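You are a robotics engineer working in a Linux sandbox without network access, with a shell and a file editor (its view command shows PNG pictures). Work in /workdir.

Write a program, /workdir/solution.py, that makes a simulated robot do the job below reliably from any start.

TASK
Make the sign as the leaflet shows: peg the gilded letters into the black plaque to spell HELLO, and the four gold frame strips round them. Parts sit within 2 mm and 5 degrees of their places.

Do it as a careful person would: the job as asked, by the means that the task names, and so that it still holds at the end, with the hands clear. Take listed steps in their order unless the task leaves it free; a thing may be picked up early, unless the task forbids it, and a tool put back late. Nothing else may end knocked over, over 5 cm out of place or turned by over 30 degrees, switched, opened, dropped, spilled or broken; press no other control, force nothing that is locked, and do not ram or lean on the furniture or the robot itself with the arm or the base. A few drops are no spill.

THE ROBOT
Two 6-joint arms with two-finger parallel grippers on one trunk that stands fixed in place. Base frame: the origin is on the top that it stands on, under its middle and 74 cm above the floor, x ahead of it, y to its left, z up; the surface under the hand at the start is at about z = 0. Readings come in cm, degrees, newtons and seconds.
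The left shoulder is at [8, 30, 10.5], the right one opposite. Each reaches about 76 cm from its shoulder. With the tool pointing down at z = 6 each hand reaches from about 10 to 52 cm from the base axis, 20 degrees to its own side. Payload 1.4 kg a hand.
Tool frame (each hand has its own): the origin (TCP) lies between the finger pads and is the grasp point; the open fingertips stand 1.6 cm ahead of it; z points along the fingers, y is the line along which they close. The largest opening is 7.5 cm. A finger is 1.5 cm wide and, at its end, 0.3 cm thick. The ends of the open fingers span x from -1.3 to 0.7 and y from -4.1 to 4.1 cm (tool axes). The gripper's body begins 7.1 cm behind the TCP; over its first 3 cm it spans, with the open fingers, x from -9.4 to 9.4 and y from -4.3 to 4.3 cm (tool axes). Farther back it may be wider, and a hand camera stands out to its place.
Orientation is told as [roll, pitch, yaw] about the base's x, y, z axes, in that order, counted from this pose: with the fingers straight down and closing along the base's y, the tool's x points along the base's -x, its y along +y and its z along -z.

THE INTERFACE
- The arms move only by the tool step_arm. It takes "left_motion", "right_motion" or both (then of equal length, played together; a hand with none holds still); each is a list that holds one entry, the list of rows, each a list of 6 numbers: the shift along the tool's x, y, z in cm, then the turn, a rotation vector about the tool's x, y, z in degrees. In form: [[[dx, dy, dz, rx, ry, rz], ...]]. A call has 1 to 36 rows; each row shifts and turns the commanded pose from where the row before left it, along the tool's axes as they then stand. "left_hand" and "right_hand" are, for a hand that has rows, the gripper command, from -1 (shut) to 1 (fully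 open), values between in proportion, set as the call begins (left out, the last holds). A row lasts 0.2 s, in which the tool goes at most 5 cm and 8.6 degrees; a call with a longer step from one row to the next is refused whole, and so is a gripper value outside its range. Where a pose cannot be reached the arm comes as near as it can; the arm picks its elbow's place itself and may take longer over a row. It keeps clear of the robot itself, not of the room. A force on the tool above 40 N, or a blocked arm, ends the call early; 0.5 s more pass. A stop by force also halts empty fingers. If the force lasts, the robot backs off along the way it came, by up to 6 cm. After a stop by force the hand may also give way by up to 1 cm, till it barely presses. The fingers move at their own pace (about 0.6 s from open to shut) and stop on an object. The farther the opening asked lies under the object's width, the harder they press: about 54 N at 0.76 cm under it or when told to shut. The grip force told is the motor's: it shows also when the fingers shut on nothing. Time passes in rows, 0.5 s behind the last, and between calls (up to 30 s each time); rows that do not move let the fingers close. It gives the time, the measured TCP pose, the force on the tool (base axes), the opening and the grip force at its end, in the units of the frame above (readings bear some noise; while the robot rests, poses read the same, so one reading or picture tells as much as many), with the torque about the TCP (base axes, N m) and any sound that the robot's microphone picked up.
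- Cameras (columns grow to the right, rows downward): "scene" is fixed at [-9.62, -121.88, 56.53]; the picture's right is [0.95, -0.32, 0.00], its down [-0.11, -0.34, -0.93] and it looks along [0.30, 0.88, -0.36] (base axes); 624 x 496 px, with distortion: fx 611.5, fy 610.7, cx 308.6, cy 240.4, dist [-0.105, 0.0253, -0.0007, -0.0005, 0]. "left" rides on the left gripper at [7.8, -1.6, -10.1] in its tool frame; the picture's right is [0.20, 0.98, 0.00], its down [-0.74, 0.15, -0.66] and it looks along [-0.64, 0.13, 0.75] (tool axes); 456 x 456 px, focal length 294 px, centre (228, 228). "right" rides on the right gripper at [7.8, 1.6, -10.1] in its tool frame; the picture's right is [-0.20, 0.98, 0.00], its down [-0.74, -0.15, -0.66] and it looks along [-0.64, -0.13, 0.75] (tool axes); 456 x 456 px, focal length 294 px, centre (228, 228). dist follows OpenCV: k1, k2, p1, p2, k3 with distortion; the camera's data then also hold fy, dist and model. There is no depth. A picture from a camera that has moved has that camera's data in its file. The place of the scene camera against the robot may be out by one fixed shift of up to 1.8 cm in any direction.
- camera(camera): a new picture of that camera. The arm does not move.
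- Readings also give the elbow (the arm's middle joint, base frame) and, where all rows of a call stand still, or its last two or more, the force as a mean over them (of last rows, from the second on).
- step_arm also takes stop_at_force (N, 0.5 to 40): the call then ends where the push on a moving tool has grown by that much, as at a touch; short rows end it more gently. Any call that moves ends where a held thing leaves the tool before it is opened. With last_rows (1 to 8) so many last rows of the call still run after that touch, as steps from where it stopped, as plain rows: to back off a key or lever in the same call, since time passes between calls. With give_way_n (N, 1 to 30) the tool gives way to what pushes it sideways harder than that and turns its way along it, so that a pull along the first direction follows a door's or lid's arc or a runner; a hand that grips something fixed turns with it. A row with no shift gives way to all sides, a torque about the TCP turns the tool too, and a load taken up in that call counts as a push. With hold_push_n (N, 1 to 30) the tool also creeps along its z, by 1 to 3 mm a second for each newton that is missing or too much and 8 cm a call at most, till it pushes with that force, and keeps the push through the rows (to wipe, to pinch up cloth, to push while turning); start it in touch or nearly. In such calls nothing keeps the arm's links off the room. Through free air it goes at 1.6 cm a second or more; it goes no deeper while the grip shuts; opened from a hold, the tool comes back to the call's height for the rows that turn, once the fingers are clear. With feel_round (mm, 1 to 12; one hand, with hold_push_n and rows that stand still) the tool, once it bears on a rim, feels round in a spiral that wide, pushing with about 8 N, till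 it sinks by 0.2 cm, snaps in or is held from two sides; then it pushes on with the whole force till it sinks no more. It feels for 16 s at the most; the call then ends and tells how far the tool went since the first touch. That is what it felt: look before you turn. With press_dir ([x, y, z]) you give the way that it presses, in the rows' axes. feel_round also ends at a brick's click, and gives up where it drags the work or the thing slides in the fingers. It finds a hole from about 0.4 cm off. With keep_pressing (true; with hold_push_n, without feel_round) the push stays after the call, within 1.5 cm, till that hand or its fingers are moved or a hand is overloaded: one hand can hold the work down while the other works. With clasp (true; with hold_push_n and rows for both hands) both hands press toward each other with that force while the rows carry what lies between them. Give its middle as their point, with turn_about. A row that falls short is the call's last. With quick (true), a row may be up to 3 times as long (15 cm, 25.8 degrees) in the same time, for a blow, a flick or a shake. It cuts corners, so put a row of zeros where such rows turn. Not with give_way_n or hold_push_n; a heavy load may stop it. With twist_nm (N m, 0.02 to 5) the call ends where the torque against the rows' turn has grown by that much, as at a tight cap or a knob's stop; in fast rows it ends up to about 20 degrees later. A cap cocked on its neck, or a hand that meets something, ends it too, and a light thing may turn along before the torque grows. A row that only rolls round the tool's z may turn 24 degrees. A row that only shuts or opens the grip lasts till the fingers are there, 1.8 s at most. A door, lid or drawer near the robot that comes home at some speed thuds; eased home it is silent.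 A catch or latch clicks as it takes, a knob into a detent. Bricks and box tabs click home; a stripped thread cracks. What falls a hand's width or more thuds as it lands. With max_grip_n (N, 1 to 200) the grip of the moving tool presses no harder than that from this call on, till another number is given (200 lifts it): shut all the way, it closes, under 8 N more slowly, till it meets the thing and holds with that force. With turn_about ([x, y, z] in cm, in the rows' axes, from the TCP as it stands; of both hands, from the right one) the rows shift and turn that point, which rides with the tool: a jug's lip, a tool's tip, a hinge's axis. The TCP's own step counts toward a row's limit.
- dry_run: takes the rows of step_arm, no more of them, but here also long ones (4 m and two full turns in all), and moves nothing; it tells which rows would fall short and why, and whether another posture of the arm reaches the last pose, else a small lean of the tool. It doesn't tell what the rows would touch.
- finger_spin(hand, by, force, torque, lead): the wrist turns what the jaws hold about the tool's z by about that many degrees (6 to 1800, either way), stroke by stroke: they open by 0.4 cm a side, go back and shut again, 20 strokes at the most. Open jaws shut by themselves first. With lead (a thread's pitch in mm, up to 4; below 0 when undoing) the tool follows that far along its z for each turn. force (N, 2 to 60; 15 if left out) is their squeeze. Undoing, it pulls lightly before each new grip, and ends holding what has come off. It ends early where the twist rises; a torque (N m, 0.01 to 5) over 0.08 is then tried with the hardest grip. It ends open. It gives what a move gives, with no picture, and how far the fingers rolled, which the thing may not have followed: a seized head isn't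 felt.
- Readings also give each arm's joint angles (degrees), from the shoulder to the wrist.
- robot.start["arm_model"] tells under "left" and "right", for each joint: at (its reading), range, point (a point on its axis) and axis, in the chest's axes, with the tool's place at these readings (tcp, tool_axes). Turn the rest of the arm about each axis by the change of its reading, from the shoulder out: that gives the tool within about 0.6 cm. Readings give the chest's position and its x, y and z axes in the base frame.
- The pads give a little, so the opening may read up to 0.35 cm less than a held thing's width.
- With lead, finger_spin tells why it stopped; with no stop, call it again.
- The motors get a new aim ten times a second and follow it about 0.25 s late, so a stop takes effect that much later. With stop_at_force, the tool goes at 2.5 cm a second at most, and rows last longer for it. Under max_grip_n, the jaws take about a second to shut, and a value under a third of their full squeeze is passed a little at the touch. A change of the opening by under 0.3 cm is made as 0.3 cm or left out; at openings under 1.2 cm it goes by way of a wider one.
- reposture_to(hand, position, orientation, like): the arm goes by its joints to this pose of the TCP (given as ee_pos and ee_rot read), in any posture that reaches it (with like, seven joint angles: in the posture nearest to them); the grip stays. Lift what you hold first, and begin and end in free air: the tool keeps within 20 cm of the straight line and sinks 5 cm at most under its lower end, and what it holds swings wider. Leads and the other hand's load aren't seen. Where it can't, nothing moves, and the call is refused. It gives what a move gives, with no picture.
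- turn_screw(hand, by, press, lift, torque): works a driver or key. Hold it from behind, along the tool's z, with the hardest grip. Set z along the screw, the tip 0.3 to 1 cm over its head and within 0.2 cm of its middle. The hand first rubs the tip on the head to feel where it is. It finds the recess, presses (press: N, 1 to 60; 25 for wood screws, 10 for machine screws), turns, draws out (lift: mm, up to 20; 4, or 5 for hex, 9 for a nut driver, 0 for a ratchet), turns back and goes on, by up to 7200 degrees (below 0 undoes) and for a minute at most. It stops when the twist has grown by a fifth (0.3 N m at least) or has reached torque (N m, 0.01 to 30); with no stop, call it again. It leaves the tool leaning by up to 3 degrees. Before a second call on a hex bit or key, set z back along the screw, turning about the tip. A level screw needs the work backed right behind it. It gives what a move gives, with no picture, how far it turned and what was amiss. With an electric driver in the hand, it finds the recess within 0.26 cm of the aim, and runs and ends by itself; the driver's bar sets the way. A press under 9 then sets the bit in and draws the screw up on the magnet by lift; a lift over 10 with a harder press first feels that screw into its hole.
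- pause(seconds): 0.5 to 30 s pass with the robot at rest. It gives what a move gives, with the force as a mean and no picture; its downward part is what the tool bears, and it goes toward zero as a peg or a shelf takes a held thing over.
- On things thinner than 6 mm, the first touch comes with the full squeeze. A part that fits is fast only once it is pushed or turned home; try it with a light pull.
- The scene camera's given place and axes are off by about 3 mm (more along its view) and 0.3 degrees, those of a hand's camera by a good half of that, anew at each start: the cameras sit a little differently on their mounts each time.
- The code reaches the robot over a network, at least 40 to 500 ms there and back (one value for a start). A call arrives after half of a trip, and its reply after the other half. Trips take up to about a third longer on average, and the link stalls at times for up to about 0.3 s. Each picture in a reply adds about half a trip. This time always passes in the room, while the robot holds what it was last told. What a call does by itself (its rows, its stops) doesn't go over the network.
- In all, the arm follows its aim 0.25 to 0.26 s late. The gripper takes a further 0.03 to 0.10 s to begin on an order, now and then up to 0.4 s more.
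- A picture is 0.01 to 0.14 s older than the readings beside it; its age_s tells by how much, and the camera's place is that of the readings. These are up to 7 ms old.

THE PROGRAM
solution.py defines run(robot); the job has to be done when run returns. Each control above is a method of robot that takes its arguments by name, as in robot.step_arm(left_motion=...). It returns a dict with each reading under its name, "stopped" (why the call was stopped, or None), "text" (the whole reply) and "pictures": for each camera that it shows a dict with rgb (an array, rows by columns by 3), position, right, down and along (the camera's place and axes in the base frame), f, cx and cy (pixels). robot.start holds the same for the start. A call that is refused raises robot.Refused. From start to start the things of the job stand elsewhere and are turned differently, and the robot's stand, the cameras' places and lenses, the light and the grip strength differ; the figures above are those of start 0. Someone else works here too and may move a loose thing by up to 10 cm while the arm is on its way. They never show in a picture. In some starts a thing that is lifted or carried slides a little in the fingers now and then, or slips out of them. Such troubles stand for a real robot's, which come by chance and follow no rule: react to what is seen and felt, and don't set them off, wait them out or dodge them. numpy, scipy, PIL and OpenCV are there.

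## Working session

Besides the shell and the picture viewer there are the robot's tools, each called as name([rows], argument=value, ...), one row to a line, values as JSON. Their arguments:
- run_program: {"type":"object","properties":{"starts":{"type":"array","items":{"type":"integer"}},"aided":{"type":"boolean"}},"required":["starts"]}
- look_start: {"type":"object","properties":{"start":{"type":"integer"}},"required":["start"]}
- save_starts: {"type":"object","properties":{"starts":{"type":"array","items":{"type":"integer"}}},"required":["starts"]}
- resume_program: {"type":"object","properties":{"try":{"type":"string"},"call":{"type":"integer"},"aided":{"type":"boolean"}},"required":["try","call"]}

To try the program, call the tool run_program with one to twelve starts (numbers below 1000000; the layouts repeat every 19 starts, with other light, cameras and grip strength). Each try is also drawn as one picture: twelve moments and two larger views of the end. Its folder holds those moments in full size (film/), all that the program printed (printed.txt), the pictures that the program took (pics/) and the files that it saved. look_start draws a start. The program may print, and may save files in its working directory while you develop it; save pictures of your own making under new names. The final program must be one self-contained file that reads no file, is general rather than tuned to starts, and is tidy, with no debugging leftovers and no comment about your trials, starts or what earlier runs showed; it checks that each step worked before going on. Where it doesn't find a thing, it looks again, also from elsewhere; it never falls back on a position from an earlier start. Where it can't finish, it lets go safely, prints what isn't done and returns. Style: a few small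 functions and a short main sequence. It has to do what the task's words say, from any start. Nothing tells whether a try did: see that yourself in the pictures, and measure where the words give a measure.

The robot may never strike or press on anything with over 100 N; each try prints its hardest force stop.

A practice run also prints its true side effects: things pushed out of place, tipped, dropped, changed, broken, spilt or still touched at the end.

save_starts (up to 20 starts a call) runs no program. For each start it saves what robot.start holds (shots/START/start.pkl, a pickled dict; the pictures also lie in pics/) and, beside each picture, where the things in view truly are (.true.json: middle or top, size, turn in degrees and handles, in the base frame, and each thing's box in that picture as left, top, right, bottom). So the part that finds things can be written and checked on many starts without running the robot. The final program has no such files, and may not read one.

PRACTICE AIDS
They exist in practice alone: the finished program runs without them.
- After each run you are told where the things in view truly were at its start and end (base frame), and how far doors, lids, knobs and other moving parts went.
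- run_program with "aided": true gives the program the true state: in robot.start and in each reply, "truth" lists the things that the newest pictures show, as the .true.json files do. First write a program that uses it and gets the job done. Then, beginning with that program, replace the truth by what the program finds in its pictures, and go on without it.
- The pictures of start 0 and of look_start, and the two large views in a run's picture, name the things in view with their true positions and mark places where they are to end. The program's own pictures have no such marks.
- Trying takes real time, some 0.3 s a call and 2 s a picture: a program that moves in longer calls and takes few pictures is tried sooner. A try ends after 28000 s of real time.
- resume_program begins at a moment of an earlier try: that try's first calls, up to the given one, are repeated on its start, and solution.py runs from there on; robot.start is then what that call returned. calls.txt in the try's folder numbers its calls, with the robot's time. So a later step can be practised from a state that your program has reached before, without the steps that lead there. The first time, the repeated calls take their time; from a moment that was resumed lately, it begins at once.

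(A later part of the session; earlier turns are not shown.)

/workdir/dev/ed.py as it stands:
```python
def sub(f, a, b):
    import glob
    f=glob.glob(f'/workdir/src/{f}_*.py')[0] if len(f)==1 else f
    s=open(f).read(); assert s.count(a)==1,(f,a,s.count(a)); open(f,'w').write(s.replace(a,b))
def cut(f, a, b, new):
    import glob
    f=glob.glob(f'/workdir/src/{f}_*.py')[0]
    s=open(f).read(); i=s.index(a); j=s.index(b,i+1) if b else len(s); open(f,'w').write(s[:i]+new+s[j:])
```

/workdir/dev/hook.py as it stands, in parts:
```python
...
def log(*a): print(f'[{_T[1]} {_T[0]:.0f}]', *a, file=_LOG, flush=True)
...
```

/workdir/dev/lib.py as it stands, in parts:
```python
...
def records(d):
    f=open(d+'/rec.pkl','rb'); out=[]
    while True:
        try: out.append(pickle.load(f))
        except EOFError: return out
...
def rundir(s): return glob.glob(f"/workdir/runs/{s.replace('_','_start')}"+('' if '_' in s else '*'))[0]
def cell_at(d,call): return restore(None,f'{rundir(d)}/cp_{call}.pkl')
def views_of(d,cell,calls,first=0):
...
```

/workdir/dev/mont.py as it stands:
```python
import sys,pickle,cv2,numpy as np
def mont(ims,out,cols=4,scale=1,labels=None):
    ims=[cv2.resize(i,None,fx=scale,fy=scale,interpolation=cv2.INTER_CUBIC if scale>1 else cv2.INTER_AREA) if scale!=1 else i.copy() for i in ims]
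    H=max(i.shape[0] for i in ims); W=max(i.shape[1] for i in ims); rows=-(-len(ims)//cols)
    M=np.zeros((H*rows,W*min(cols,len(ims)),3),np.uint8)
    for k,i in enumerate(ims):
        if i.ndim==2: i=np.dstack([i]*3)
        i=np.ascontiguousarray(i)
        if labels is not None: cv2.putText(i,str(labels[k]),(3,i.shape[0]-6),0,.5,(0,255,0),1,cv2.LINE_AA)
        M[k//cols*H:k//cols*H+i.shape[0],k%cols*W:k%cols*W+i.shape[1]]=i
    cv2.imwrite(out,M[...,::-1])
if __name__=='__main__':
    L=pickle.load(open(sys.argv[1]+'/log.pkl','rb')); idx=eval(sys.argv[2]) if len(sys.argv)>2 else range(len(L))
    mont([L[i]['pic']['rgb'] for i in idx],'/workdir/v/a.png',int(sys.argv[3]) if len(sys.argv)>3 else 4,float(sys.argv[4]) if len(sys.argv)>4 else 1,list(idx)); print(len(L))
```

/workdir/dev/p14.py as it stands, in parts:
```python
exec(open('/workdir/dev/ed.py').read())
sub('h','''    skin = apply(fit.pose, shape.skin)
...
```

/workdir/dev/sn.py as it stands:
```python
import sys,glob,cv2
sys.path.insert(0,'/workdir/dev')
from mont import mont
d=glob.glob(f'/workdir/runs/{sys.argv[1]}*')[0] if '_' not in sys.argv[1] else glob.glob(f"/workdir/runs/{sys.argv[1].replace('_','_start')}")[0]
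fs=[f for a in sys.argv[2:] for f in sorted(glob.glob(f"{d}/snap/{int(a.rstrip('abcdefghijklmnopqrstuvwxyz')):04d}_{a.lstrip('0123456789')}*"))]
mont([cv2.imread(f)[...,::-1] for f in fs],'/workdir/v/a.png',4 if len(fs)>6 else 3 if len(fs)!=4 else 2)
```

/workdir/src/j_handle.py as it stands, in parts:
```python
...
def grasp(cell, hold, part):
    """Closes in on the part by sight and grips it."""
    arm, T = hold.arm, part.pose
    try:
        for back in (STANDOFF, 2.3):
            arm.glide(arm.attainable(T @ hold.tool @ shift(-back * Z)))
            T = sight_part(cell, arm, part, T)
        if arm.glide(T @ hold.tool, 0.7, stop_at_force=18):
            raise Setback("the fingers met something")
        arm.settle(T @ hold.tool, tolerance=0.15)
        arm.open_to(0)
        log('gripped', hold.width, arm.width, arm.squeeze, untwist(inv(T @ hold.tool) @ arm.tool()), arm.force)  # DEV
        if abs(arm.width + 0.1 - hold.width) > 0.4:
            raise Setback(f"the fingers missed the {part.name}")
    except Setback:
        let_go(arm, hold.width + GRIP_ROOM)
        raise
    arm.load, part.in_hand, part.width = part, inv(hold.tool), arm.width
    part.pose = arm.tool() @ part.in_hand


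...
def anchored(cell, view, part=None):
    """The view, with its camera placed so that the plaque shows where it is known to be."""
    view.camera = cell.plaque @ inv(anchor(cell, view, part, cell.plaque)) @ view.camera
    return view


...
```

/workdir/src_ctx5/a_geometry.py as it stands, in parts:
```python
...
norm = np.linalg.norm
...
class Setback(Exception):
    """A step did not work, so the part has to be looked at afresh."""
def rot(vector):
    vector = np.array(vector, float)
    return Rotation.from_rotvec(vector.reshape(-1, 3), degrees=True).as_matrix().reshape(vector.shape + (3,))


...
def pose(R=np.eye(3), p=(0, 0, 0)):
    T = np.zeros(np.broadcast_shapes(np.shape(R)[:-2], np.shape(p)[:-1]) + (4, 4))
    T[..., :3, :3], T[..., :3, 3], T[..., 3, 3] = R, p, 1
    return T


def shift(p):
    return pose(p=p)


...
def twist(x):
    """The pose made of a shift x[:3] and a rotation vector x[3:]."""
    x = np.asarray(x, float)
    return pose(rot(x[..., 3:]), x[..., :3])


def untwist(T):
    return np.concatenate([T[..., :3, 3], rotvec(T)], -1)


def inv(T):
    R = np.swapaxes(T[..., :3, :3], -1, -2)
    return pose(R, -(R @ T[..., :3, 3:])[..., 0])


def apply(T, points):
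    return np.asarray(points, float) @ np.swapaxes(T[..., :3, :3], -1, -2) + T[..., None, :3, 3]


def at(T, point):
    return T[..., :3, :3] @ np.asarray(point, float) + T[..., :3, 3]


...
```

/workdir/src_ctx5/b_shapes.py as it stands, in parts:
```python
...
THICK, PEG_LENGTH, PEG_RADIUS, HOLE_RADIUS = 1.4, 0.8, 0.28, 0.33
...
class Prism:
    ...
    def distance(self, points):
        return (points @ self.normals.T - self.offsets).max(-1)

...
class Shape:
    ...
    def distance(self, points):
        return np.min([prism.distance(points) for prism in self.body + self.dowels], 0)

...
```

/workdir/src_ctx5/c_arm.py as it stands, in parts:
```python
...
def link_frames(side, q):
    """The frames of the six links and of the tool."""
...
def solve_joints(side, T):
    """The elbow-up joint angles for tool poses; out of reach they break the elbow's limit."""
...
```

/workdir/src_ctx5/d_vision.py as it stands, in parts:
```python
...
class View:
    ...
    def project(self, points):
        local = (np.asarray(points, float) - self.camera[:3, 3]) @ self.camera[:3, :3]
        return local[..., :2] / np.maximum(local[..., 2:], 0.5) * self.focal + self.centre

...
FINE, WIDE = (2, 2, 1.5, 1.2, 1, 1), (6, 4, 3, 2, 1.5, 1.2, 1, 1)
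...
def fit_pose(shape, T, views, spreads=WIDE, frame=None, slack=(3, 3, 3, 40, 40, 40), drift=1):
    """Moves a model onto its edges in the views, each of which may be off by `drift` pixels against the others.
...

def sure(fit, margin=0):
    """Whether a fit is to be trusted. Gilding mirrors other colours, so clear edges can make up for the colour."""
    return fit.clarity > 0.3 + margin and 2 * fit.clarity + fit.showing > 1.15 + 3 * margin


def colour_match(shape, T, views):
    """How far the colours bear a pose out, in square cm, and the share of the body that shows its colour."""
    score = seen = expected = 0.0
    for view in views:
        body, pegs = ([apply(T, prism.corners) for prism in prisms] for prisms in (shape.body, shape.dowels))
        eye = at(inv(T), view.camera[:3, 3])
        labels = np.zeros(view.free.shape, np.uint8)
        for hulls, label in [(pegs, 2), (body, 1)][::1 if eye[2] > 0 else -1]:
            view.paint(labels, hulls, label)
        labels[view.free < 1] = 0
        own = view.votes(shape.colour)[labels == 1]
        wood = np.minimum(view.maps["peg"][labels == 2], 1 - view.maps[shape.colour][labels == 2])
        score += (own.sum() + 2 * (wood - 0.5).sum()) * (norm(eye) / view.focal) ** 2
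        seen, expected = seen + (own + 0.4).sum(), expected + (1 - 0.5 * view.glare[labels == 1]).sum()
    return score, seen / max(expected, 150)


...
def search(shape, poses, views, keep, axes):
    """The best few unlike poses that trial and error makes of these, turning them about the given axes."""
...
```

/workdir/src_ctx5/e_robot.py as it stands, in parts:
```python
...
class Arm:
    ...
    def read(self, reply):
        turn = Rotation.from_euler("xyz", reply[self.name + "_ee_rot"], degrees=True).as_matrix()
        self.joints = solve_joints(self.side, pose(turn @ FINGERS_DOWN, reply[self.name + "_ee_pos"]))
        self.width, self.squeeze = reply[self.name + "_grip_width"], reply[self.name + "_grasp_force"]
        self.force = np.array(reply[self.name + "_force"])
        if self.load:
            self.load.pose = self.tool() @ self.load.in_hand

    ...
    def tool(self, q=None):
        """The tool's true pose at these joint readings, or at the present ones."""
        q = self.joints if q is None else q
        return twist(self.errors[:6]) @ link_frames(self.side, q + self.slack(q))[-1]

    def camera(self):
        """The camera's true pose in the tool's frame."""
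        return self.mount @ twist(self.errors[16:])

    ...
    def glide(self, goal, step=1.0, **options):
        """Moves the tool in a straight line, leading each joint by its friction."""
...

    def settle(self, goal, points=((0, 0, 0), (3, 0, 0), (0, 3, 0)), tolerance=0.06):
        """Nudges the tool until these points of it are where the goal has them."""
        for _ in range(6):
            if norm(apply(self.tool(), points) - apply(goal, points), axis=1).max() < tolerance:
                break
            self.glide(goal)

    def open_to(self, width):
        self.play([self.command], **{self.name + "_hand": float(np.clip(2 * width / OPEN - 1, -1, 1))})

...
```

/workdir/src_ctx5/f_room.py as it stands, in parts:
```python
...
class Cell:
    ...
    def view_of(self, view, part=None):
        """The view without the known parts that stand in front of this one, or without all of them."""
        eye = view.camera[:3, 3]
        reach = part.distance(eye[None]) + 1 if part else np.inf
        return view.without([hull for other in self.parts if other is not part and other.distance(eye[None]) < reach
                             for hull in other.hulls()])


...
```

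```bash
cd /workdir && grep -B7 -A3 "SETBACK" runs/021_start35/log.txt | cut -c1-170; grep -A14 "^\[615 .*SETBACK" runs/021_start35/log.txt | grep -v "  sign \|in hand" | cut -c1-170
```

```text
[396 737] chosen long strip right 24.1 [  0.13   0.     1.18 178.46   0.   -23.49] 1.2 part [ 39.53  -0.35   2.05   0.48  -0.63 -90.54]
[401 744] sight [ 0.16  0.02  0.01  0.02  0.11 -0.03] 0.55 0.84
[403 746] sight [-0.19  0.02  0.01  0.02  0.1   0.26] 0.56 0.81
[408 753] gripped 1.2 1.09 55.6 [-0.11 -0.06 -0.08  0.24 -0.11  0.  ] [-0.2 -0.5  0. ]
[411 756]   in hand [ 0.6  -0.19  0.72  0.01 -1.86 -0.41] 0.27 0.93
[414 766]   stopped: stopped in row 8 (right hand): the force on the tool changed by as much as was asked; the commanded pose now lies on the row's line, as far along as 
[414 766]   laid [  20.09  -43.87    0.55    0.06    0.26 -160.25] [-0.4  0.   3.2]
[417 770] SETBACK it is not clear how the long strip sits in the fingers
[432 800] inspect long strip [  20.17  -43.81    0.79    0.24    0.35 -160.33] 87 [('lo', 82)] 0.62 0.76
[432 800] == checkpoint long strip
[432 800] chosen long strip right 6.6 [  0.     0.     2.05   0.   180.     0.  ] 1.2 part [  20.17  -43.81    0.79    0.24    0.35 -160.33]
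--
[519 934]   pushed [-0.    0.07  0.12 -0.    0.14  0.09] [-0.1  0.7  2.6]
[524 939]   sign [-0.18 -0.04 -0.1  -0.13 -0.13  0.12] 0.68 [227. -22.]
[526 943]   sign [-0.14 -0.06 -0.03 -0.14 -0.29  0.29] 0.66 [301. -32.]
[526 943] seated short strip [-0.01  0.03  0.06 -0.01  0.03 -0.  ] 0.7 0.87
[526 943] seated short strip [-0.01  0.03  0.07 -0.01  0.03  0.  ] 0.69 0.87
[526 943] seated short strip [0.05 0.12 0.86 0.05 0.15 0.83] 0.42 0.73
[526 943] == checkpoint short strip
[526 943] SETBACK no short strip is in sight and in reach
[565 1024] inspect short strip [  24.29  -32.78    1.91    0.26   -0.52 -167.36] 46 [('sh', 38)] 0.6 0.85
[565 1024] == checkpoint short strip
[565 1024] chosen short strip right 6.8 [ -0.35   0.     2.   178.46  -0.    23.49] 1.2 part [  24.29  -32.78    1.91    0.26   -0.52 -167.36]
--
[613 1111] seated O [-0.02 -0.    0.01 -0.02 -0.   -0.1 ] 0.22 0.82
[613 1111] seated O [-0.01  0.    0.45 -0.01  0.    0.41] 0.22 0.82
[613 1111] seated O [0.11 0.16 0.83 0.34 0.31 0.78] 0.25 0.84
[615 1115]   sign [-0.13  0.07  0.03 -0.05 -0.51 -0.07] 0.75 [261. -15.]
[615 1115] seated O [-0.01 -0.   -0.12 -0.01 -0.   -0.17] 0.2 0.85
[615 1115] seated O [-0.   -0.    0.38 -0.   -0.    0.37] 0.18 0.81
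[615 1115] seated O [ 0.04 -0.07  0.76  0.11 -0.02  0.84] 0.19 0.79
[615 1115] SETBACK the O is not home
[634 1152] inspect E [ 22.85 -10.8    1.37   4.37 -36.04 146.22] 12 [('E', 11), ('O', 9)] 0.19 0.76
[636 1156] inspect O [  24.    -10.53    2.98    9.37   -4.3  -107.47] 72 [('O', 63), ('E', 55)] 0.71 0.99
[636 1156] == checkpoint O
[615 1115] SETBACK the O is not home
[634 1152] inspect E [ 22.85 -10.8    1.37   4.37 -36.04 146.22] 12 [('E', 11), ('O', 9)] 0.19 0.76
[636 1156] inspect O [  24.    -10.53    2.98    9.37   -4.3  -107.47] 72 [('O', 63), ('E', 55)] 0.71 0.99
[636 1156] == checkpoint O
[636 1156] chosen O left -193.1 [ -0.28   0.     1.74   0.   165.     0.  ] 5 part [  24.    -10.53    2.98    9.37   -4.3  -107.47]
[642 1172] sight [ 0.11  0.09 -0.02  0.37 -0.42 -0.04] 0.69 1.0
[644 1174] sight [-0.04  0.02 -0.06 -0.17 -0.15  0.08] 0.71 1.0
[648 1180] gripped 5 4.91 55.4 [ 0.03  0.03  0.04  0.07  0.03 -0.19] [ 2.4 -3.5  5. ]
[651 1183] == checkpoint peg
[656 1189] line up [0.04 0.09 0.4  0.05 0.1  0.41] [-0.2 -1.1  2.3]
```

```bash
cd /workdir && grep -n "seated O\|checkpoint" runs/021_start35/log.txt | sed -n 8,40p | cut -c1-150; awk '/^\[565 .*checkpoint/{f=1} f' runs/021_start35/log.txt | head -50 | cut -c1-150; python dev/sn.py 021_10 215h 217h 223h 313h 315h 217s
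```

```text
74:[253 516] == checkpoint peg
87:[267 537] == checkpoint L
93:[280 561] == checkpoint peg
111:[295 588] == checkpoint O
117:[307 606] == checkpoint peg
140:[328 651] seated O [ 0.01 -0.01  0.    0.   -0.01 -0.02] 0.59 1.0
141:[328 651] seated O [ 0.01 -0.01  0.01  0.01 -0.01 -0.01] 0.59 1.0
142:[328 651] seated O [ 0.05 -0.06  0.   -0.03 -0.11  0.15] 0.44 1.0
143:[328 651] == checkpoint long strip
149:[344 673] == checkpoint peg
188:[396 737] == checkpoint long strip
198:[432 800] == checkpoint long strip
204:[445 816] == checkpoint peg
231:[478 863] == checkpoint short strip
237:[495 894] == checkpoint peg
261:[526 943] == checkpoint short strip
264:[565 1024] == checkpoint short strip
270:[577 1041] == checkpoint peg
291:[605 1089] == checkpoint done
298:[613 1111] seated O [-0.02 -0.    0.01 -0.02 -0.   -0.1 ] 0.22 0.82
299:[613 1111] seated O [-0.01  0.    0.45 -0.01  0.    0.41] 0.22 0.82
300:[613 1111] seated O [0.11 0.16 0.83 0.34 0.31 0.78] 0.25 0.84
302:[615 1115] seated O [-0.01 -0.   -0.12 -0.01 -0.   -0.17] 0.2 0.85
303:[615 1115] seated O [-0.   -0.    0.38 -0.   -0.    0.37] 0.18 0.81
304:[615 1115] seated O [ 0.04 -0.07  0.76  0.11 -0.02  0.84] 0.19 0.79
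308:[636 1156] == checkpoint O
314:[651 1183] == checkpoint peg
327:[667 1206] seated O [-0.02 -0.01 -0.02 -0.02 -0.01 -0.  ] 0.64 1.0
328:[667 1206] seated O [-0.02 -0.01 -0.01 -0.02 -0.01  0.01] 0.63 1.0
329:[667 1206] seated O [-0.14  0.01  0.6  -0.05  0.07  0.36] 0.33 0.95
330:[667 1206] == checkpoint done
358:[674 1220] seated O [ 0.01 -0.01 -0.01  0.01 -0.01  0.01] 0.67 1.0
359:[674 1220] seated O [ 0.01 -0.01  0.    0.01 -0.01  0.02] 0.67 1.0
[565 1024] == checkpoint short strip
[565 1024] chosen short strip right 6.8 [ -0.35   0.     2.   178.46  -0.    23.49] 1.2 part [  24.29  -32.78    1.91    0.26   -0.52 -167.36]
[570 1033] sight [-0.14 -0.15 -0.   -0.02  0.03 -0.38] 0.66 0.84
[572 1035] sight [ 0.04 -0.03 -0.    0.07  0.02 -0.17] 0.66 0.84
[574 1039] gripped 1.2 1.09 56.0 [-0.04 -0.   -0.09  0.3   0.07 -0.02] [2.  0.1 3.2]
[577 1041]   in hand [-0.05 -0.    0.    0.01 -0.11 -0.02] 0.43 0.87
[577 1041] == checkpoint peg
[581 1053]   sign [-0.03 -0.14 -0.07 -0.1  -0.04  0.11] 0.46 [101.  16.]
[582 1053]   sign [-0.23 -0.08  0.03  0.13  0.06  0.08] 0.4 [52. 20.]
[583 1053]   in hand [ 0.06 -0.02  0.06  0.43  0.1  -0.11] 0.65 0.78
[585 1056]   sign [-0.3  -0.06  0.    0.01 -0.02  0.03] 0.39 [43. 17.]
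[586 1056]   in hand [ 0.01 -0.01  0.02  0.42 -0.53  0.08] 0.6 0.85
[586 1056] line up [-0.03  0.05  0.01 -0.03  0.06 -0.01] [ 0.3 -1.5  1.7]
[587 1059]   stopped: stopped in row 5 (right hand): the force on the tool changed by as much as was asked; the commanded pose now lies on the row's l
[588 1059]   sign [-0.29 -0.08  0.02  0.03  0.   -0.06] 0.38 [39. 16.]
[589 1059]   in hand [-0.   -0.02 -0.06  0.34  0.36  0.58] 0.56 0.87
[589 1059]   at [0.01 0.05 0.74 0.01 0.02 0.75] [-2.6 -2.9 -0.6]
[595 1069]   sign [-0.36 -0.06  0.14  0.11 -0.06 -0.25] 0.42 [50. 10.]
[596 1069]   in hand [-0.29  0.07  0.09  0.31 -0.42  0.57] 0.48 0.85
[596 1069]   at [-0.34 -0.02  0.11 -0.34 -0.06  0.08] [ 1.3 -1.4 -0.3]
[598 1079]   stopped: stopped in row 4 (right hand): the force on the tool changed by as much as was asked; the commanded pose now lies on the row's l
[598 1079]   pushed [-0.24  0.02  0.2  -0.24 -0.03  0.17] [ 0.3 -2.5  2.9]
[603 1084]   sign [-0.3  -0.1   0.16 -0.05 -0.33 -0.36] 0.55 [127.  10.]
[605 1089]   sign [-0.03 -0.11  0.1   0.15  0.06 -0.16] 0.61 [255. -30.]
[605 1089] seated short strip [-0.   -0.02 -0.   -0.   -0.02 -0.01] 0.75 0.85
[605 1089] seated short strip [ 0.   -0.02  0.01  0.   -0.02  0.02] 0.74 0.85
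[605 1089] seated short strip [0.04 0.   0.72 0.04 0.01 0.72] 0.55 0.71
[605 1089] == checkpoint done
[608 1098]   sign [-0.01  0.01 -0.03  0.02 -0.03 -0.15] 0.67 [521. -72.]
[611 1106]   sign [-0.02  0.09 -0.01  0.19 -0.49 -0.14] 0.67 [ 673. -103.]
[613 1111]   sign [-0.24 -0.03  0.08 -0.04  0.39 -0.23] 0.66 [446. -69.]
[613 1111] seated H [-0.    0.01  0.   -0.    0.01 -0.01] 0.71 1.0
[613 1111] seated H [-0.    0.01  0.01  0.    0.01  0.01] 0.72 1.0
[613 1111] seated H [-0.04  0.06  0.8  -0.04  0.07  0.75] 0.43 0.91
[613 1111] seated O [-0.02 -0.    0.01 -0.02 -0.   -0.1 ] 0.22 0.82
[613 1111] seated O [-0.01  0.    0.45 -0.01  0.    0.41] 0.22 0.82
[613 1111] seated O [0.11 0.16 0.83 0.34 0.31 0.78] 0.25 0.84
[615 1115]   sign [-0.13  0.07  0.03 -0.05 -0.51 -0.07] 0.75 [261. -15.]
[615 1115] seated O [-0.01 -0.   -0.12 -0.01 -0.   -0.17] 0.2 0.85
[615 1115] seated O [-0.   -0.    0.38 -0.   -0.    0.37] 0.18 0.81
[615 1115] seated O [ 0.04 -0.07  0.76  0.11 -0.02  0.84] 0.19 0.79
[615 1115] SETBACK the O is not home
[634 1152] inspect E [ 22.85 -10.8    1.37   4.37 -36.04 146.22] 12 [('E', 11), ('O', 9)] 0.19 0.76
[636 1156] inspect O [  24.    -10.53    2.98    9.37   -4.3  -107.47] 72 [('O', 63), ('E', 55)] 0.71 0.99
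[636 1156] == checkpoint O
[636 1156] chosen O left -193.1 [ -0.28   0.     1.74   0.   165.     0.  ] 5 part [  24.    -10.53    2.98    9.37   -4.3  -107.47]
[642 1172] sight [ 0.11  0.09 -0.02  0.37 -0.42 -0.04] 0.69 1.0
[644 1174] sight [-0.04  0.02 -0.06 -0.17 -0.15  0.08] 0.71 1.0
[648 1180] gripped 5 4.91 55.4 [ 0.03  0.03  0.04  0.07  0.03 -0.19] [ 2.4 -3.5  5. ]
[651 1183]   in hand [-0.12  0.02  0.02 -0.   -0.57  0.28] 0.6 0.98
```

View /workdir/v/a.png

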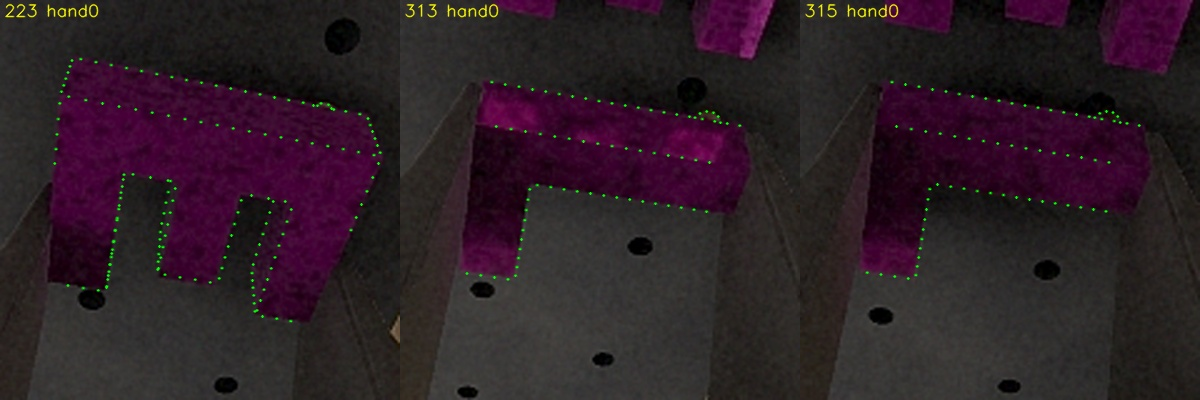

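```bash
cd /workdir && sed -n 143,187p runs/021_start35/log.txt | grep -v "in hand" | cut -c1-130; cat > dev/t58.py <<'EOF'
exec(open('/workdir/dev/lib.py').read())
tag='021_35'; c=cell_at(tag,328); O=[p for p in c.parts if p.name=='O'][0]
V=views_of(tag,c,range(326,614)); ims=[]
for k,v in V.items():
    px=v.project(at(O.pose,O.shape.middle)); d=norm(v.camera[:3,3]-O.pose[:3,3])
    if 30<px[0]<425 and 30<px[1]<300 and d<40 and (O.pose[:3,3]-v.camera[:3,3])@v.camera[:3,2]>5:
        f=fit_pose(O.shape,O.pose,[v],WIDE,slack=(.6,.6,.1,1,1,1)); print(k,v.arm[0],round(f.clarity,2),round(f.showing,2),end=' | ')
EOF
python dev/t58.py
```

```text
[328 651] == checkpoint long strip
[328 651] chosen long strip right 28.7 [  0.     0.     2.05 180.    -0.     0.  ] 1.2 part [ 36.3   -3.02   2.12   0.72  -0.78 -8
[333 660] sight [ 0.05 -0.06  0.   -0.01  0.07 -0.04] 0.64 0.87
[335 662] sight [ 0.07  0.01  0.    0.04  0.15 -0.06] 0.6 0.87
[341 670] gripped 1.2 1.09 56.4 [ 0.01 -0.03  0.08  0.1   0.08  0.02] [-4.2 -4.6  0.3]
[344 673] == checkpoint peg
[348 680]   sign [-0.01 -0.09  0.05 -0.06  0.02  0.02] 0.57 [79. 41.]
[349 680]   sign [ 0.05 -0.1   0.07  0.21  0.1  -0.12] 0.62 [174.  33.]
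[352 683]   sign [ 0.11 -0.16 -0.02 -0.02  0.   -0.08] 0.63 [175.  27.]
[353 683] line up [-0.1   0.04  0.15 -0.1   0.05  0.16] [-0.9 -0.6  1.2]
[355 686]   sign [ 0.11 -0.12 -0.01  0.02 -0.06 -0.04] 0.62 [168.  27.]
[356 686] line up [ 0.05  0.   -0.04  0.05 -0.07 -0.06] [0.2 0.1 1.8]
[357 688]   stopped: stopped in row 5 (right hand): the force on the tool changed by as much as was asked; the commanded pose now 
[358 688]   sign [ 0.07 -0.11 -0.    0.02 -0.02  0.11] 0.61 [156.  26.]
[359 688]   at [ 0.19 -0.07  0.55  0.19 -0.17  0.69] [-3.7 -5.  -0.4]
[365 699]   sign [-0.01 -0.07  0.03  0.01  0.05  0.09] 0.6 [139.  20.]
[366 699]   at [-0.02  0.18  0.63 -0.02  0.03  0.64] [-1.6 -3.2 -0.9]
[368 702]   sign [-0.   -0.1   0.05  0.04  0.03  0.05] 0.61 [172.  31.]
[371 705]   sign [ 0.08 -0.07 -0.   -0.02 -0.01  0.04] 0.61 [148.  24.]
[372 705] line up [ 0.18  0.1  -0.03  0.18 -0.08  0.33] [0.6 1.3 1.9]
[374 708]   sign [ 0.09 -0.12 -0.01 -0.01 -0.03  0.04] 0.59 [142.  22.]
[375 708] line up [-0.07 -0.05  0.06 -0.07 -0.04  0.02] [-1.3 -0.4  0.8]
[376 710]   stopped: stopped in row 5 (right hand): the force on the tool changed by as much as was asked; the commanded pose now 
[377 710]   sign [ 0.14 -0.18  0.01 -0.02  0.06 -0.11] 0.59 [129.  19.]
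[378 710]   at [-0.03  0.01  0.53 -0.03 -0.02  0.5 ] [-4.1 -5.4 -1.9]
[384 720]   sign [ 0.12 -0.03  0.05  0.15 -0.05  0.11] 0.63 [151.  20.]
[385 720]   at [-0.05  0.04 -0.16 -0.05 -0.02 -0.08] [-0.5 -1.5  0.1]
[387 726]   pushed [-0.02  0.17 -0.25 -0.02  0.1  -0.28] [-3.3 -1.4 12.6]
[392 730]   sign [ 0.09 -0.08  0.01  0.09  0.01  0.09] 0.67 [209.  32.]
[394 734]   sign [ 0.01  0.01  0.02  0.12 -0.02  0.19] 0.74 [85. 12.]
[396 737]   sign [ 0.03 -0.13  0.04  0.16  0.03 -0.05] 0.71 [78. 32.]
[396 737] seated long strip [-0.01  0.03  0.02 -0.01  0.04 -0.02] 0.76 0.91
[396 737] seated long strip [-0.01  0.02  0.03 -0.01  0.03 -0.01] 0.75 0.92
[396 737] seated long strip [-0.01  0.09  0.39 -0.01  0.09  0.62] 0.25 0.83
326 r 0.53 1.0 | 328 r 0.68 0.99 | 476 r 0.73 1.0 | 484 l 0.66 1.0 | 486 l 0.62 0.98 | 495 l 0.65 1.0 | 537 r 0.24 0.95 | 563 r 0.32 0.98 | 581 l 0.14 0.83 | 582 r 0.15 0.76 | 583 l 0.15 0.82 | 585 r 0.15 0.75 | 586 l 0.15 0.82 | 588 r 0.13 0.75 | 589 l 0.14 0.82 | 595 r 0.18 0.93 | 596 l 0.2 0.93 | 603 r 0.25 0.94 | 605 r 0.41 1.0 | 611 r 0.33 0.98 | 613 r 0.16 0.79 | 
```

```bash
cd /workdir && sed -n 231,260p runs/021_start35/log.txt | grep -v "in hand\|  sign" | cut -c1-150; cat > dev/t59.py <<'EOF'
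exec(open('/workdir/dev/lib.py').read())
tag='021_35'; c=cell_at(tag,495); O=[p for p in c.parts if p.name=='O'][0]; skin=apply(O.pose,O.shape.skin)
R=[r for r in records(rundir(tag)) if 'refused' not in r[2]]
for a in c.arms: a.load=None
for k in range(496,538):
    n,kw,r=R[k]
    if n=='camera': continue
    a=c.arms['right_motion' in kw]; rows=np.array(kw[a.name+'_motion'][0]); T=link_frames(a.side,a.joints)[-1]; ds=[]
    for row in rows:
        T=T@twist(row); a.joints=solve_joints(a.side,T); ds.append(a.distance(skin).min())
    a.read(r); print(k,a.name[0],round(float(min(ds)),1),a.tool()[:3,3].round(),a.force.round(),[l for l in r['text'].split('\n') if 'sound' in l or 'heard' in l or 'thud' in l or 'click' in l][:1],end=' | ')
EOF
python dev/t59.py; grep -o "thud[^\"]\{0,60\}" -r runs/021_start35/calls.txt | head
```

```text
[478 863] == checkpoint short strip
[478 863] chosen short strip left 8.1 [   0.35    0.      2.     -0.   -165.     -0.  ] 1.2 part [ 28.08 -18.51   1.94   0.93  -1.34 179.37]
[484 881] sight [-0.   -0.06  0.   -0.05  0.01  0.08] 0.63 0.82
[486 883] sight [ 0.25  0.06 -0.   -0.02  0.02  0.38] 0.61 0.79
[492 890] gripped 1.2 1.09 56.2 [ 0.05  0.06 -0.17 -0.36  0.07  0.05] [-0.3  2.8 -1. ]
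[495 894] == checkpoint peg
[504 911] line up [ 0.1  -0.02  0.07  0.1   0.02  0.11] [-0.1  0.8  1.4]
[507 914] line up [-0.01  0.03 -0.03 -0.01  0.04 -0.03] [-0.8  0.7  0.8]
[508 916]   stopped: stopped in row 5 (left hand): the force on the tool changed by as much as was asked; the commanded pose now lies on the row's lin
[510 916]   at [-0.03  0.02  0.71 -0.03  0.11  0.61] [ 1.1 -0.2  0.8]
[517 926]   at [0.08 0.01 0.24 0.08 0.07 0.21] [-4.7  2.6  0.6]
[519 934]   stopped: stopped in row 5 (left hand): the force on the tool changed by as much as was asked; the commanded pose now lies on the row's lin
[519 934]   pushed [-0.    0.07  0.12 -0.    0.14  0.09] [-0.1  0.7  2.6]
[526 943] seated short strip [-0.01  0.03  0.06 -0.01  0.03 -0.  ] 0.7 0.87
[526 943] seated short strip [-0.01  0.03  0.07 -0.01  0.03  0.  ] 0.69 0.87
[526 943] seated short strip [0.05 0.12 0.86 0.05 0.15 0.83] 0.42 0.73
496 l 8.0 [24. 14. 10.] [ 4. -2. -0.] [] | 497 l 19.4 [25. 14.  7.] [-1.  1.  2.] [] | 498 r 4.9 [24.  4. 10.] [-1. -0.  0.] [] | 502 l 18.8 [25. 14.  6.] [-0.  1.  1.] [] | 505 l 18.8 [24. 14.  5.] [-1.  1.  1.] [] | 508 l 18.3 [24. 14.  5.] [ 1. -0.  1.] [] | 511 l 18.7 [24. 14.  5.] [-0.  0. -0.] [] | 512 l 17.8 [24. 14.  5.] [-3.  3. -0.] [] | 513 l 18.4 [25. 14.  5.] [ 3. -2. -1.] [] | 514 l 18.4 [24. 14.  5.] [ 1.  0. -1.] [] | 515 l 18.6 [24. 14.  5.] [-5.  3.  1.] [] | 518 r 5.4 [ 17. -49.  22.] [-0.  1. -3.] [] | 519 l 18.2 [24. 14.  5.] [-0.  1.  3.] [] | 520 l 18.5 [24. 14.  5.] [-1.  1.  1.] [] | 521 l 18.6 [24. 14.  5.] [-3.  3. -0.] [] | 522 l 19.0 [26. 14.  9.] [-3.  2. -1.] [] | 523 l 18.9 [26. 14.  9.] [ 0. -1.  2.] [] | 525 l 19.3 [28. 17. 10.] [ 3. -1.  1.] [] | 527 r 19.7 [ 17. -49.  22.] [0. 0. 0.] [] | 528 l 22.0 [28. 17. 10.] [ 2. -1. -0.] [] | 529 l 23.0 [17.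 49. 22.] [1. 0. 0.] [] | 530 r 19.7 [ 40. -25.  22.] [-3.  2. -3.] [] | 532 r 19.7 [ 18. -38.  20.] [ 1. -1.  2.] [] | 534 r 19.7 [ 39. -47.  23.] [-2.  4. -3.] [] | 536 r 17.8 [ 10. -17.  21.] [1. 1. 2.] [] | 
```

```bash
cd /workdir && cat > dev/p15.py <<'EOF'
exec(open('/workdir/dev/ed.py').read())
cut('d','def sure','def colour_match','''def sure(fit, margin=0):
    """Whether a fit is to be trusted. Gilding mirrors other colours and shade dulls edges, so either cue may be weak."""
    clear = fit.clarity > 0.3 + margin and 2 * fit.clarity + fit.showing > 1.15 + 3 * margin
    return clear or fit.clarity > 0.17 + margin / 2 and fit.showing > 0.97


''')
sub('j','''        if arm.glide(T @ hold.tool, 0.7, stop_at_force=18):
            raise Setback("the fingers met something")
        arm.settle(T @ hold.tool, tolerance=0.15)
''','''        goal = T @ hold.tool
        if arm.glide(goal, 0.7, stop_at_force=18) or arm.settle(goal):
            short = -(inv(goal) @ arm.tool())[2, 3]
            if short > 0.5:
                raise Setback("the fingers met something")
            goal = goal @ shift(-(short + 0.2) * Z)
            arm.settle(goal)
''')
sub('j','arm.load, part.in_hand, part.width = part, inv(hold.tool), arm.width','arm.load, part.in_hand, part.width = part, inv(goal) @ T, arm.width')
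sub('j',"untwist(inv(T @ hold.tool) @ arm.tool()), arm.force)  # DEV","untwist(inv(goal) @ arm.tool()), arm.force)  # DEV")
cut('e','    def settle','    def open_to','''    def settle(self, goal):
        """Nudges the tool until it is at the goal; returns why a nudge was cut short, if one was."""
        for _ in range(6):
            if norm(apply(self.tool() - goal, [0 * X, 3 * X, 3 * Y]), axis=1).max() < 0.15:
                break
            if stopped := self.glide(goal):
                return stopped

''')
EOF
python dev/p15.py; grep -n "settle" src/*.py; cat > dev/stats.py <<'EOF'
import sys,re,glob
for d in sorted(glob.glob(f'/workdir/runs/{sys.argv[1]}_start*')):
    out=[]; cur=None
    for l in open(d+'/log.txt'):
        if 'chosen' in l: name=l.split('chosen ')[1][0]; out.append(' '+name+':'+l.split('chosen ')[1].split(' [')[0].split()[-2][0])
        elif 'checkpoint hand' in l: out.append('>')
        elif 'checkpoint relay' in l: out.append('~')
        elif 'line up' in l:
            if not out[-1].isdigit(): out.append('0')
            out[-1]=str(int(out[-1])+1)
        elif '  at [' in l:
            v=[float(x) for x in re.search(r'at \[([^\]]*)',l)[1].split()]; n=(v[2]<.35)+(v[5]<.35); out.append('xo+'[n])
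        elif 'SETBACK' in l: out.append('!')
    print(d.split('start')[1].ljust(4),''.join(out))
EOF
python dev/stats.py 021
```

```text
src/e_robot.py:114:    def settle(self, goal):
src/j_handle.py:39:        if arm.glide(goal, 0.7, stop_at_force=18) or arm.settle(goal):
src/j_handle.py:44:            arm.settle(goal)
10    H:l4+ E:l3xxx! E:l2xxx3xxx2x+ L:l! L:l2+ L:r2+ O:l4xoo4+ l:l4x+ l:l4+ s:r>2+ s:r2+
11    H:r4x+!!!!
14    H:l1x+ E:l2x+ L:l3+ L:l3+ O:r2+ l:l2o+ l:l3+ s:r~ s:l2x+ s:r2+
17    H:r4+ E:l2x+ L:l2+ L:r2+ O:l4x+ l:l3+ l:l3+ s:r~ s:l4+ s:r3x+
20    H:r4xxx2+ E:l1+ L:l3x+ L:l>2x+ O:l3+ l:l2x+ l:l! l:l3+ s:l1+ s:r4+
25    H:r4x+ E:l~ E:r1x+ L:l>1xxx3+ L:l>3+ O:r1x+ l:r2x+ l:r2+ s:r3+ s:r3+
26    H:r1x+ E:l! E:l>2x+ L:l3+ L:r2+ O:l4+ l:r4+ l:l3o+ s:r4x+ s:r>>2x+
31    H:r4+ E:l3+ L:r! L:l>2+ L:l>4+ O:l2+ l:l4o+ l:l2+ s:r>2+ s:r>4xx4x+
32    H:r2x+ E:l2x+ L:l1+ L:l>3+ O:l2xxx2x+ l:r>2x+ l:l2+ s:l3+ s:r4+
35    H:r>2+ E:l3+ L:l1+ L:r1x+ O:r4x+ l:r2xx2x+ l:r! l:r4+ s:l2x+! s:r1x+! O:l2+
37    H:r4x+ E:l~ E:r2x+ L:l1+ L:l! L:l! L:l! L:l>1+ O:l2+ l:r2+ l:r2+ s:r2+ s:r3+
8     H:r! H:r>4+ E:l2+ L:l2x+ L:l3+ O:r! O:r3+ l:r4o+ l:r3+ s:r1+ s:r>>2+
```

```bash
cd /workdir && awk '/^\[249 .*checkpoint E/{f=1} f' runs/021_start10/log.txt | head -62 | grep -v "stopped\|in hand" | cut -c1-120; grep -h -B2 -A8 "line up" runs/021_start20/log.txt | head -40 | grep -v "stopped\|in hand\|  sign" | cut -c1-120
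```

```text
[249 493] == checkpoint E
[249 493] chosen E left 7.9 [   0.28    0.      1.74   -0.   -165.     -0.  ] 5 part [ 18.44  -0.21   0.97   9.08 -14.05
[254 501] sight [-0.02  0.04  0.03  1.27 -0.81  0.14] 0.73 0.92
[256 502] sight [-0.01  0.05 -0.05  0.82 -0.22  0.31] 0.67 0.91
[258 506] gripped 5 4.94 51.1 [-0.12 -0.1   0.07 -0.15 -0.21 -0.05] [ 1.5 -3.3  3.9]
[261 508] == checkpoint peg
[264 514]   sign [-0.07  0.14  0.08  0.14 -0.13 -0.2 ] 0.68 [111.  80.]
[266 517]   sign [-0.05  0.16  0.05  0.12 -0.12  0.01] 0.65 [100.  76.]
[266 517] line up [ 0.13 -0.04 -0.04  0.11 -0.05 -0.01] [-1.1  0.1  1.6]
[268 519]   sign [-0.08  0.13  0.04  0.11 -0.14 -0.15] 0.66 [106.  76.]
[268 519] line up [ 0.06  0.   -0.03  0.08  0.02 -0.03] [-1.   0.4  0.8]
[269 521]   at [-0.11 -0.07  0.69 -0.11 -0.07  0.66] [-3.2  2.8  0.4]
[270 538]   felt: ['the left tool went since the first touch: [-0.04, -0.06, -0.02]']
[270 538]   at [ 0.14 -0.22  0.6   0.07 -0.25  0.48] [-0.6  2.5  6.8]
[271 555]   felt: ['the left tool went since the first touch: [0.14, 0.08, -0.03]']
[271 555]   at [ 0.05 -0.17  0.54  0.11 -0.12  0.46] [ 1.1 -1.2  9.2]
[273 556]   sign [-0.16  0.03  0.13  0.01 -0.12 -0.34] 0.66 [91. 73.]
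[275 559]   sign [-0.07  0.16  0.05  0.08 -0.12 -0.02] 0.69 [112.  74.]
[275 559] line up [ 0.49 -0.27 -0.    0.49 -0.27  0.08] [-1.1  0.7  1. ]
[277 561]   sign [-0.07  0.18  0.07  0.07 -0.11 -0.03] 0.67 [106.  76.]
[277 561] line up [ 0.19 -0.07  0.03  0.19 -0.07  0.05] [-1.1  0.2  1.7]
[279 563]   sign [-0.07  0.17  0.05  0.2  -0.1  -0.08] 0.66 [103.  77.]
[279 563] line up [ 0.01 -0.04 -0.05  0.01 -0.04 -0.05] [-1.3  0.5  1.6]
[280 565]   at [-0.11 -0.11  0.71 -0.11 -0.11  0.71] [-3.2  1.9 -1.3]
[281 582]   felt: ['the left tool went since the first touch: [-0.02, 0.01, 0.0]']
[281 582]   at [ 0.11 -0.24  0.68 -0.04 -0.32  0.49] [ 2.5  0.7 11.2]
[282 599]   felt: ['the left tool went since the first touch: [0.02, 0.0, -0.06]']
[282 599]   at [ 0.08 -0.26  0.56  0.01 -0.3   0.49] [ 2.5 -3.9 10.2]
[284 600]   sign [-0.07  0.19  0.13 -0.01 -0.1  -0.09] 0.64 [86. 73.]
[286 603]   sign [-0.08  0.18  0.07  0.08 -0.14 -0.05] 0.67 [107.  76.]
[286 603] line up [ 0.2  -0.09 -0.07  0.24 -0.06 -0.01] [-0.9  0.2  0.5]
[288 605]   sign [-0.11  0.13  0.08  0.18 -0.13 -0.18] 0.65 [102.  76.]
[288 605] line up [ 0.04  0.01 -0.04  0.05  0.01 -0.01] [-0.6  1.2  1.2]
[289 607]   at [-0.06  0.06  0.57 -0.08  0.05  0.54] [ 1.2 -1.9  0.9]
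[290 614]   felt: ['the left tool went since the first touch: [0.05, -0.06, -0.65]']
[290 614]   at [ 0.06  0.09 -0.12  0.02  0.07 -0.16] [-0.7 -1.1  1.8]
[291 615]   pushed [ 0.03  0.11 -0.11 -0.01  0.08 -0.17] [-0.8 -0.3  2.6]
[296 620]   sign [-0.17  0.09  0.09  0.12 -0.11 -0.3 ] 0.69 [114.  93.]
[298 623]   sign [-0.15  0.07  0.13  0.08 -0.12 -0.33] 0.64 [153.  99.]
[298 623] seated E [ 0.02  0.03  0.01  0.02  0.03 -0.  ] 0.55 0.99
[298 623] seated E [0.02 0.03 0.02 0.02 0.03 0.01] 0.55 0.99
[298 623] seated E [0.19 0.12 0.72 0.15 0.1  0.9 ] 0.35 0.91
[298 623] == checkpoint L
[298 623] chosen L left 12.7 [ -1.25   0.     2.05   0.   180.     0.  ] 5 part [ 37.59  25.11   1.91  14.51 -10.05  45.
[303 631] sight [ 0.01  0.08  0.03  0.17 -0.12  0.53] 0.61 0.99
[305 633] sight [-0.04  0.04  0.02  0.26  0.27  0.27] 0.6 0.99
[185 414] line up [ 0.27 -0.3   0.07  0.29 -0.29  0.05] [3.9 8.1 1.5]
[187 416] line up [-0.24  0.15  0.25 -0.22  0.16  0.23] [2.3 5.9 1.7]
[189 418] line up [ 0.   -0.3  -0.09  0.01 -0.29 -0.1 ] [3.2 8.8 0.6]
[191 421] line up [-0.08  0.45  0.14 -0.1   0.43  0.12] [2.5 5.7 0.8]
[192 423]   at [0.19 0.55 0.77 0.16 0.53 0.71] [-0.5 -1.5  0.6]
[193 440]   felt: ['the right tool went since the first touch: [0.03, 0.0, -0.04]']
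[193 440]   at [0.19 0.64 0.71 0.13 0.61 0.45] [0.2 4.5 8.6]
[194 457]   felt: ['the right tool went since the first touch: [-0.05, -0.01, -0.04]']
[194 457]   at [0.19 0.55 0.56 0.14 0.52 0.36] [-3.4 -6.5  8.1]
[198 461] line up [ 0.14  0.07 -0.2   0.15  0.08 -0.13] [1.  0.6 1.6]
[200 464] line up [-0.06  0.04  0.04 -0.06  0.04  0.07] [-0.5 -0.8  2.2]
[201 466]   at [0.15 0.21 0.07 0.14 0.2  0.05] [-0.1 -0.7  0.9]
[202 468]   pushed [ 0.2   0.26 -0.07  0.2   0.26 -0.11] [-1.1  3.1 14. ]
[209 476] seated H [ 0.02  0.01 -0.01  0.02  0.01  0.  ] 0.66 1.0
[209 476] seated H [ 0.02  0.01 -0.01  0.02  0.01  0.01] 0.67 1.0
[209 476] seated H [0.12 0.07 0.7  0.1  0.06 0.6 ] 0.23 0.87
--
[227 504] line up [-0.05  0.03 -0.1  -0.03  0.04 -0.1 ] [ 0.  -0.2  1.6]
[228 506]   at [ 0.   -0.08 -0.06  0.02 -0.06 -0.04] [ 2.5 -0.6  7.7]
```

```bash
cd /workdir && cat > dev/t60.py <<'EOF'
exec(open('/workdir/dev/lib.py').read())
import re,os
log=lambda *a:None
for tag in sys.argv[1:]:
    d=rundir(tag); L=open(d+'/log.txt').read()
    done=[int(m) for m in re.findall(r'\[(\d+) \d+\] == checkpoint done',L)]
    if not done: continue
    c=cell_at(tag,done[-1]); V=views_of(tag,c,range(100,2000)); out=[]
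    def margin(part,views):
        seat=c.plaque@part.seat; views=[c.view_of(v,part) for v in views]; slack=(.01,.01,.1,.05,1,.05)
        flip=seat@shift(THICK*Z)@pose(rot(180*(X if part.name=='E' else Y)))
        a,b=(fit_pose(part.shape,T,views,(3,)+FINE,seat,slack,.1) for T in (seat,flip))
        return ((a.evidence-b.evidence)/len(views)*(.1,1)).round(1).tolist()
    fin=[anchored(c,V[k]) for k in V if k>done[-1]][:3]
    print(tag,'final',[(p.name[0],margin(p,fin)) for p in c.parts if p.name!='L'],flush=True)
EOF
(OMP_NUM_THREADS=1 python dev/t60.py 021_25 021_8 021_10 021_14 021_17 > v/o1.txt 2>&1 & OMP_NUM_THREADS=1 python dev/t60.py 021_37 021_35 021_32 021_26 021_20 021_31 > v/o2.txt 2>&1; wait); cat v/o1.txt v/o2.txt
```

```text
021_25 final [('H', [0.2, 2.5]), ('E', [-0.0, 3.3]), ('O', [-0.2, 2.0]), ('l', [0.3, 4.6]), ('l', [0.5, 2.9]), ('s', [0.6, 2.1]), ('s', [-0.9, 0.5])]
021_8 final [('E', [0.5, 3.3]), ('l', [0.8, 2.8]), ('l', [0.5, 4.2]), ('s', [0.6, 1.3]), ('s', [0.5, 2.0]), ('H', [0.5, 2.6]), ('O', [0.2, 2.0])]
021_10 final [('H', [0.2, 2.5]), ('O', [-0.1, 1.6]), ('l', [0.2, 1.9]), ('l', [0.4, 3.1]), ('s', [0.5, 1.6]), ('s', [0.2, 0.9]), ('E', [0.2, 2.4])]
021_14 final [('E', [0.2, 2.5]), ('O', [-0.0, 1.3]), ('H', [0.1, 2.7]), ('l', [0.3, 2.1]), ('l', [0.3, 3.2]), ('s', [0.3, 0.9]), ('s', [0.4, 1.6])]
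021_17 final [('O', [-0.0, 1.7]), ('E', [0.6, 2.1]), ('H', [0.4, 2.2]), ('l', [0.6, 2.5]), ('l', [0.3, 3.1]), ('s', [0.2, 0.9]), ('s', [0.3, 1.0])]
021_37 final [('H', [0.0, 2.3]), ('E', [0.3, 3.0]), ('O', [0.2, 1.5]), ('l', [0.4, 1.8]), ('l', [0.4, 2.5]), ('s', [0.3, 1.0]), ('s', [0.4, 0.4])]bash:  7205 Killed                     OMP_NUM_THREADS=1 python dev/t60.py 021_37 021_35 021_32 021_26 021_20 021_31 > v/o2.txt 2>&1
```

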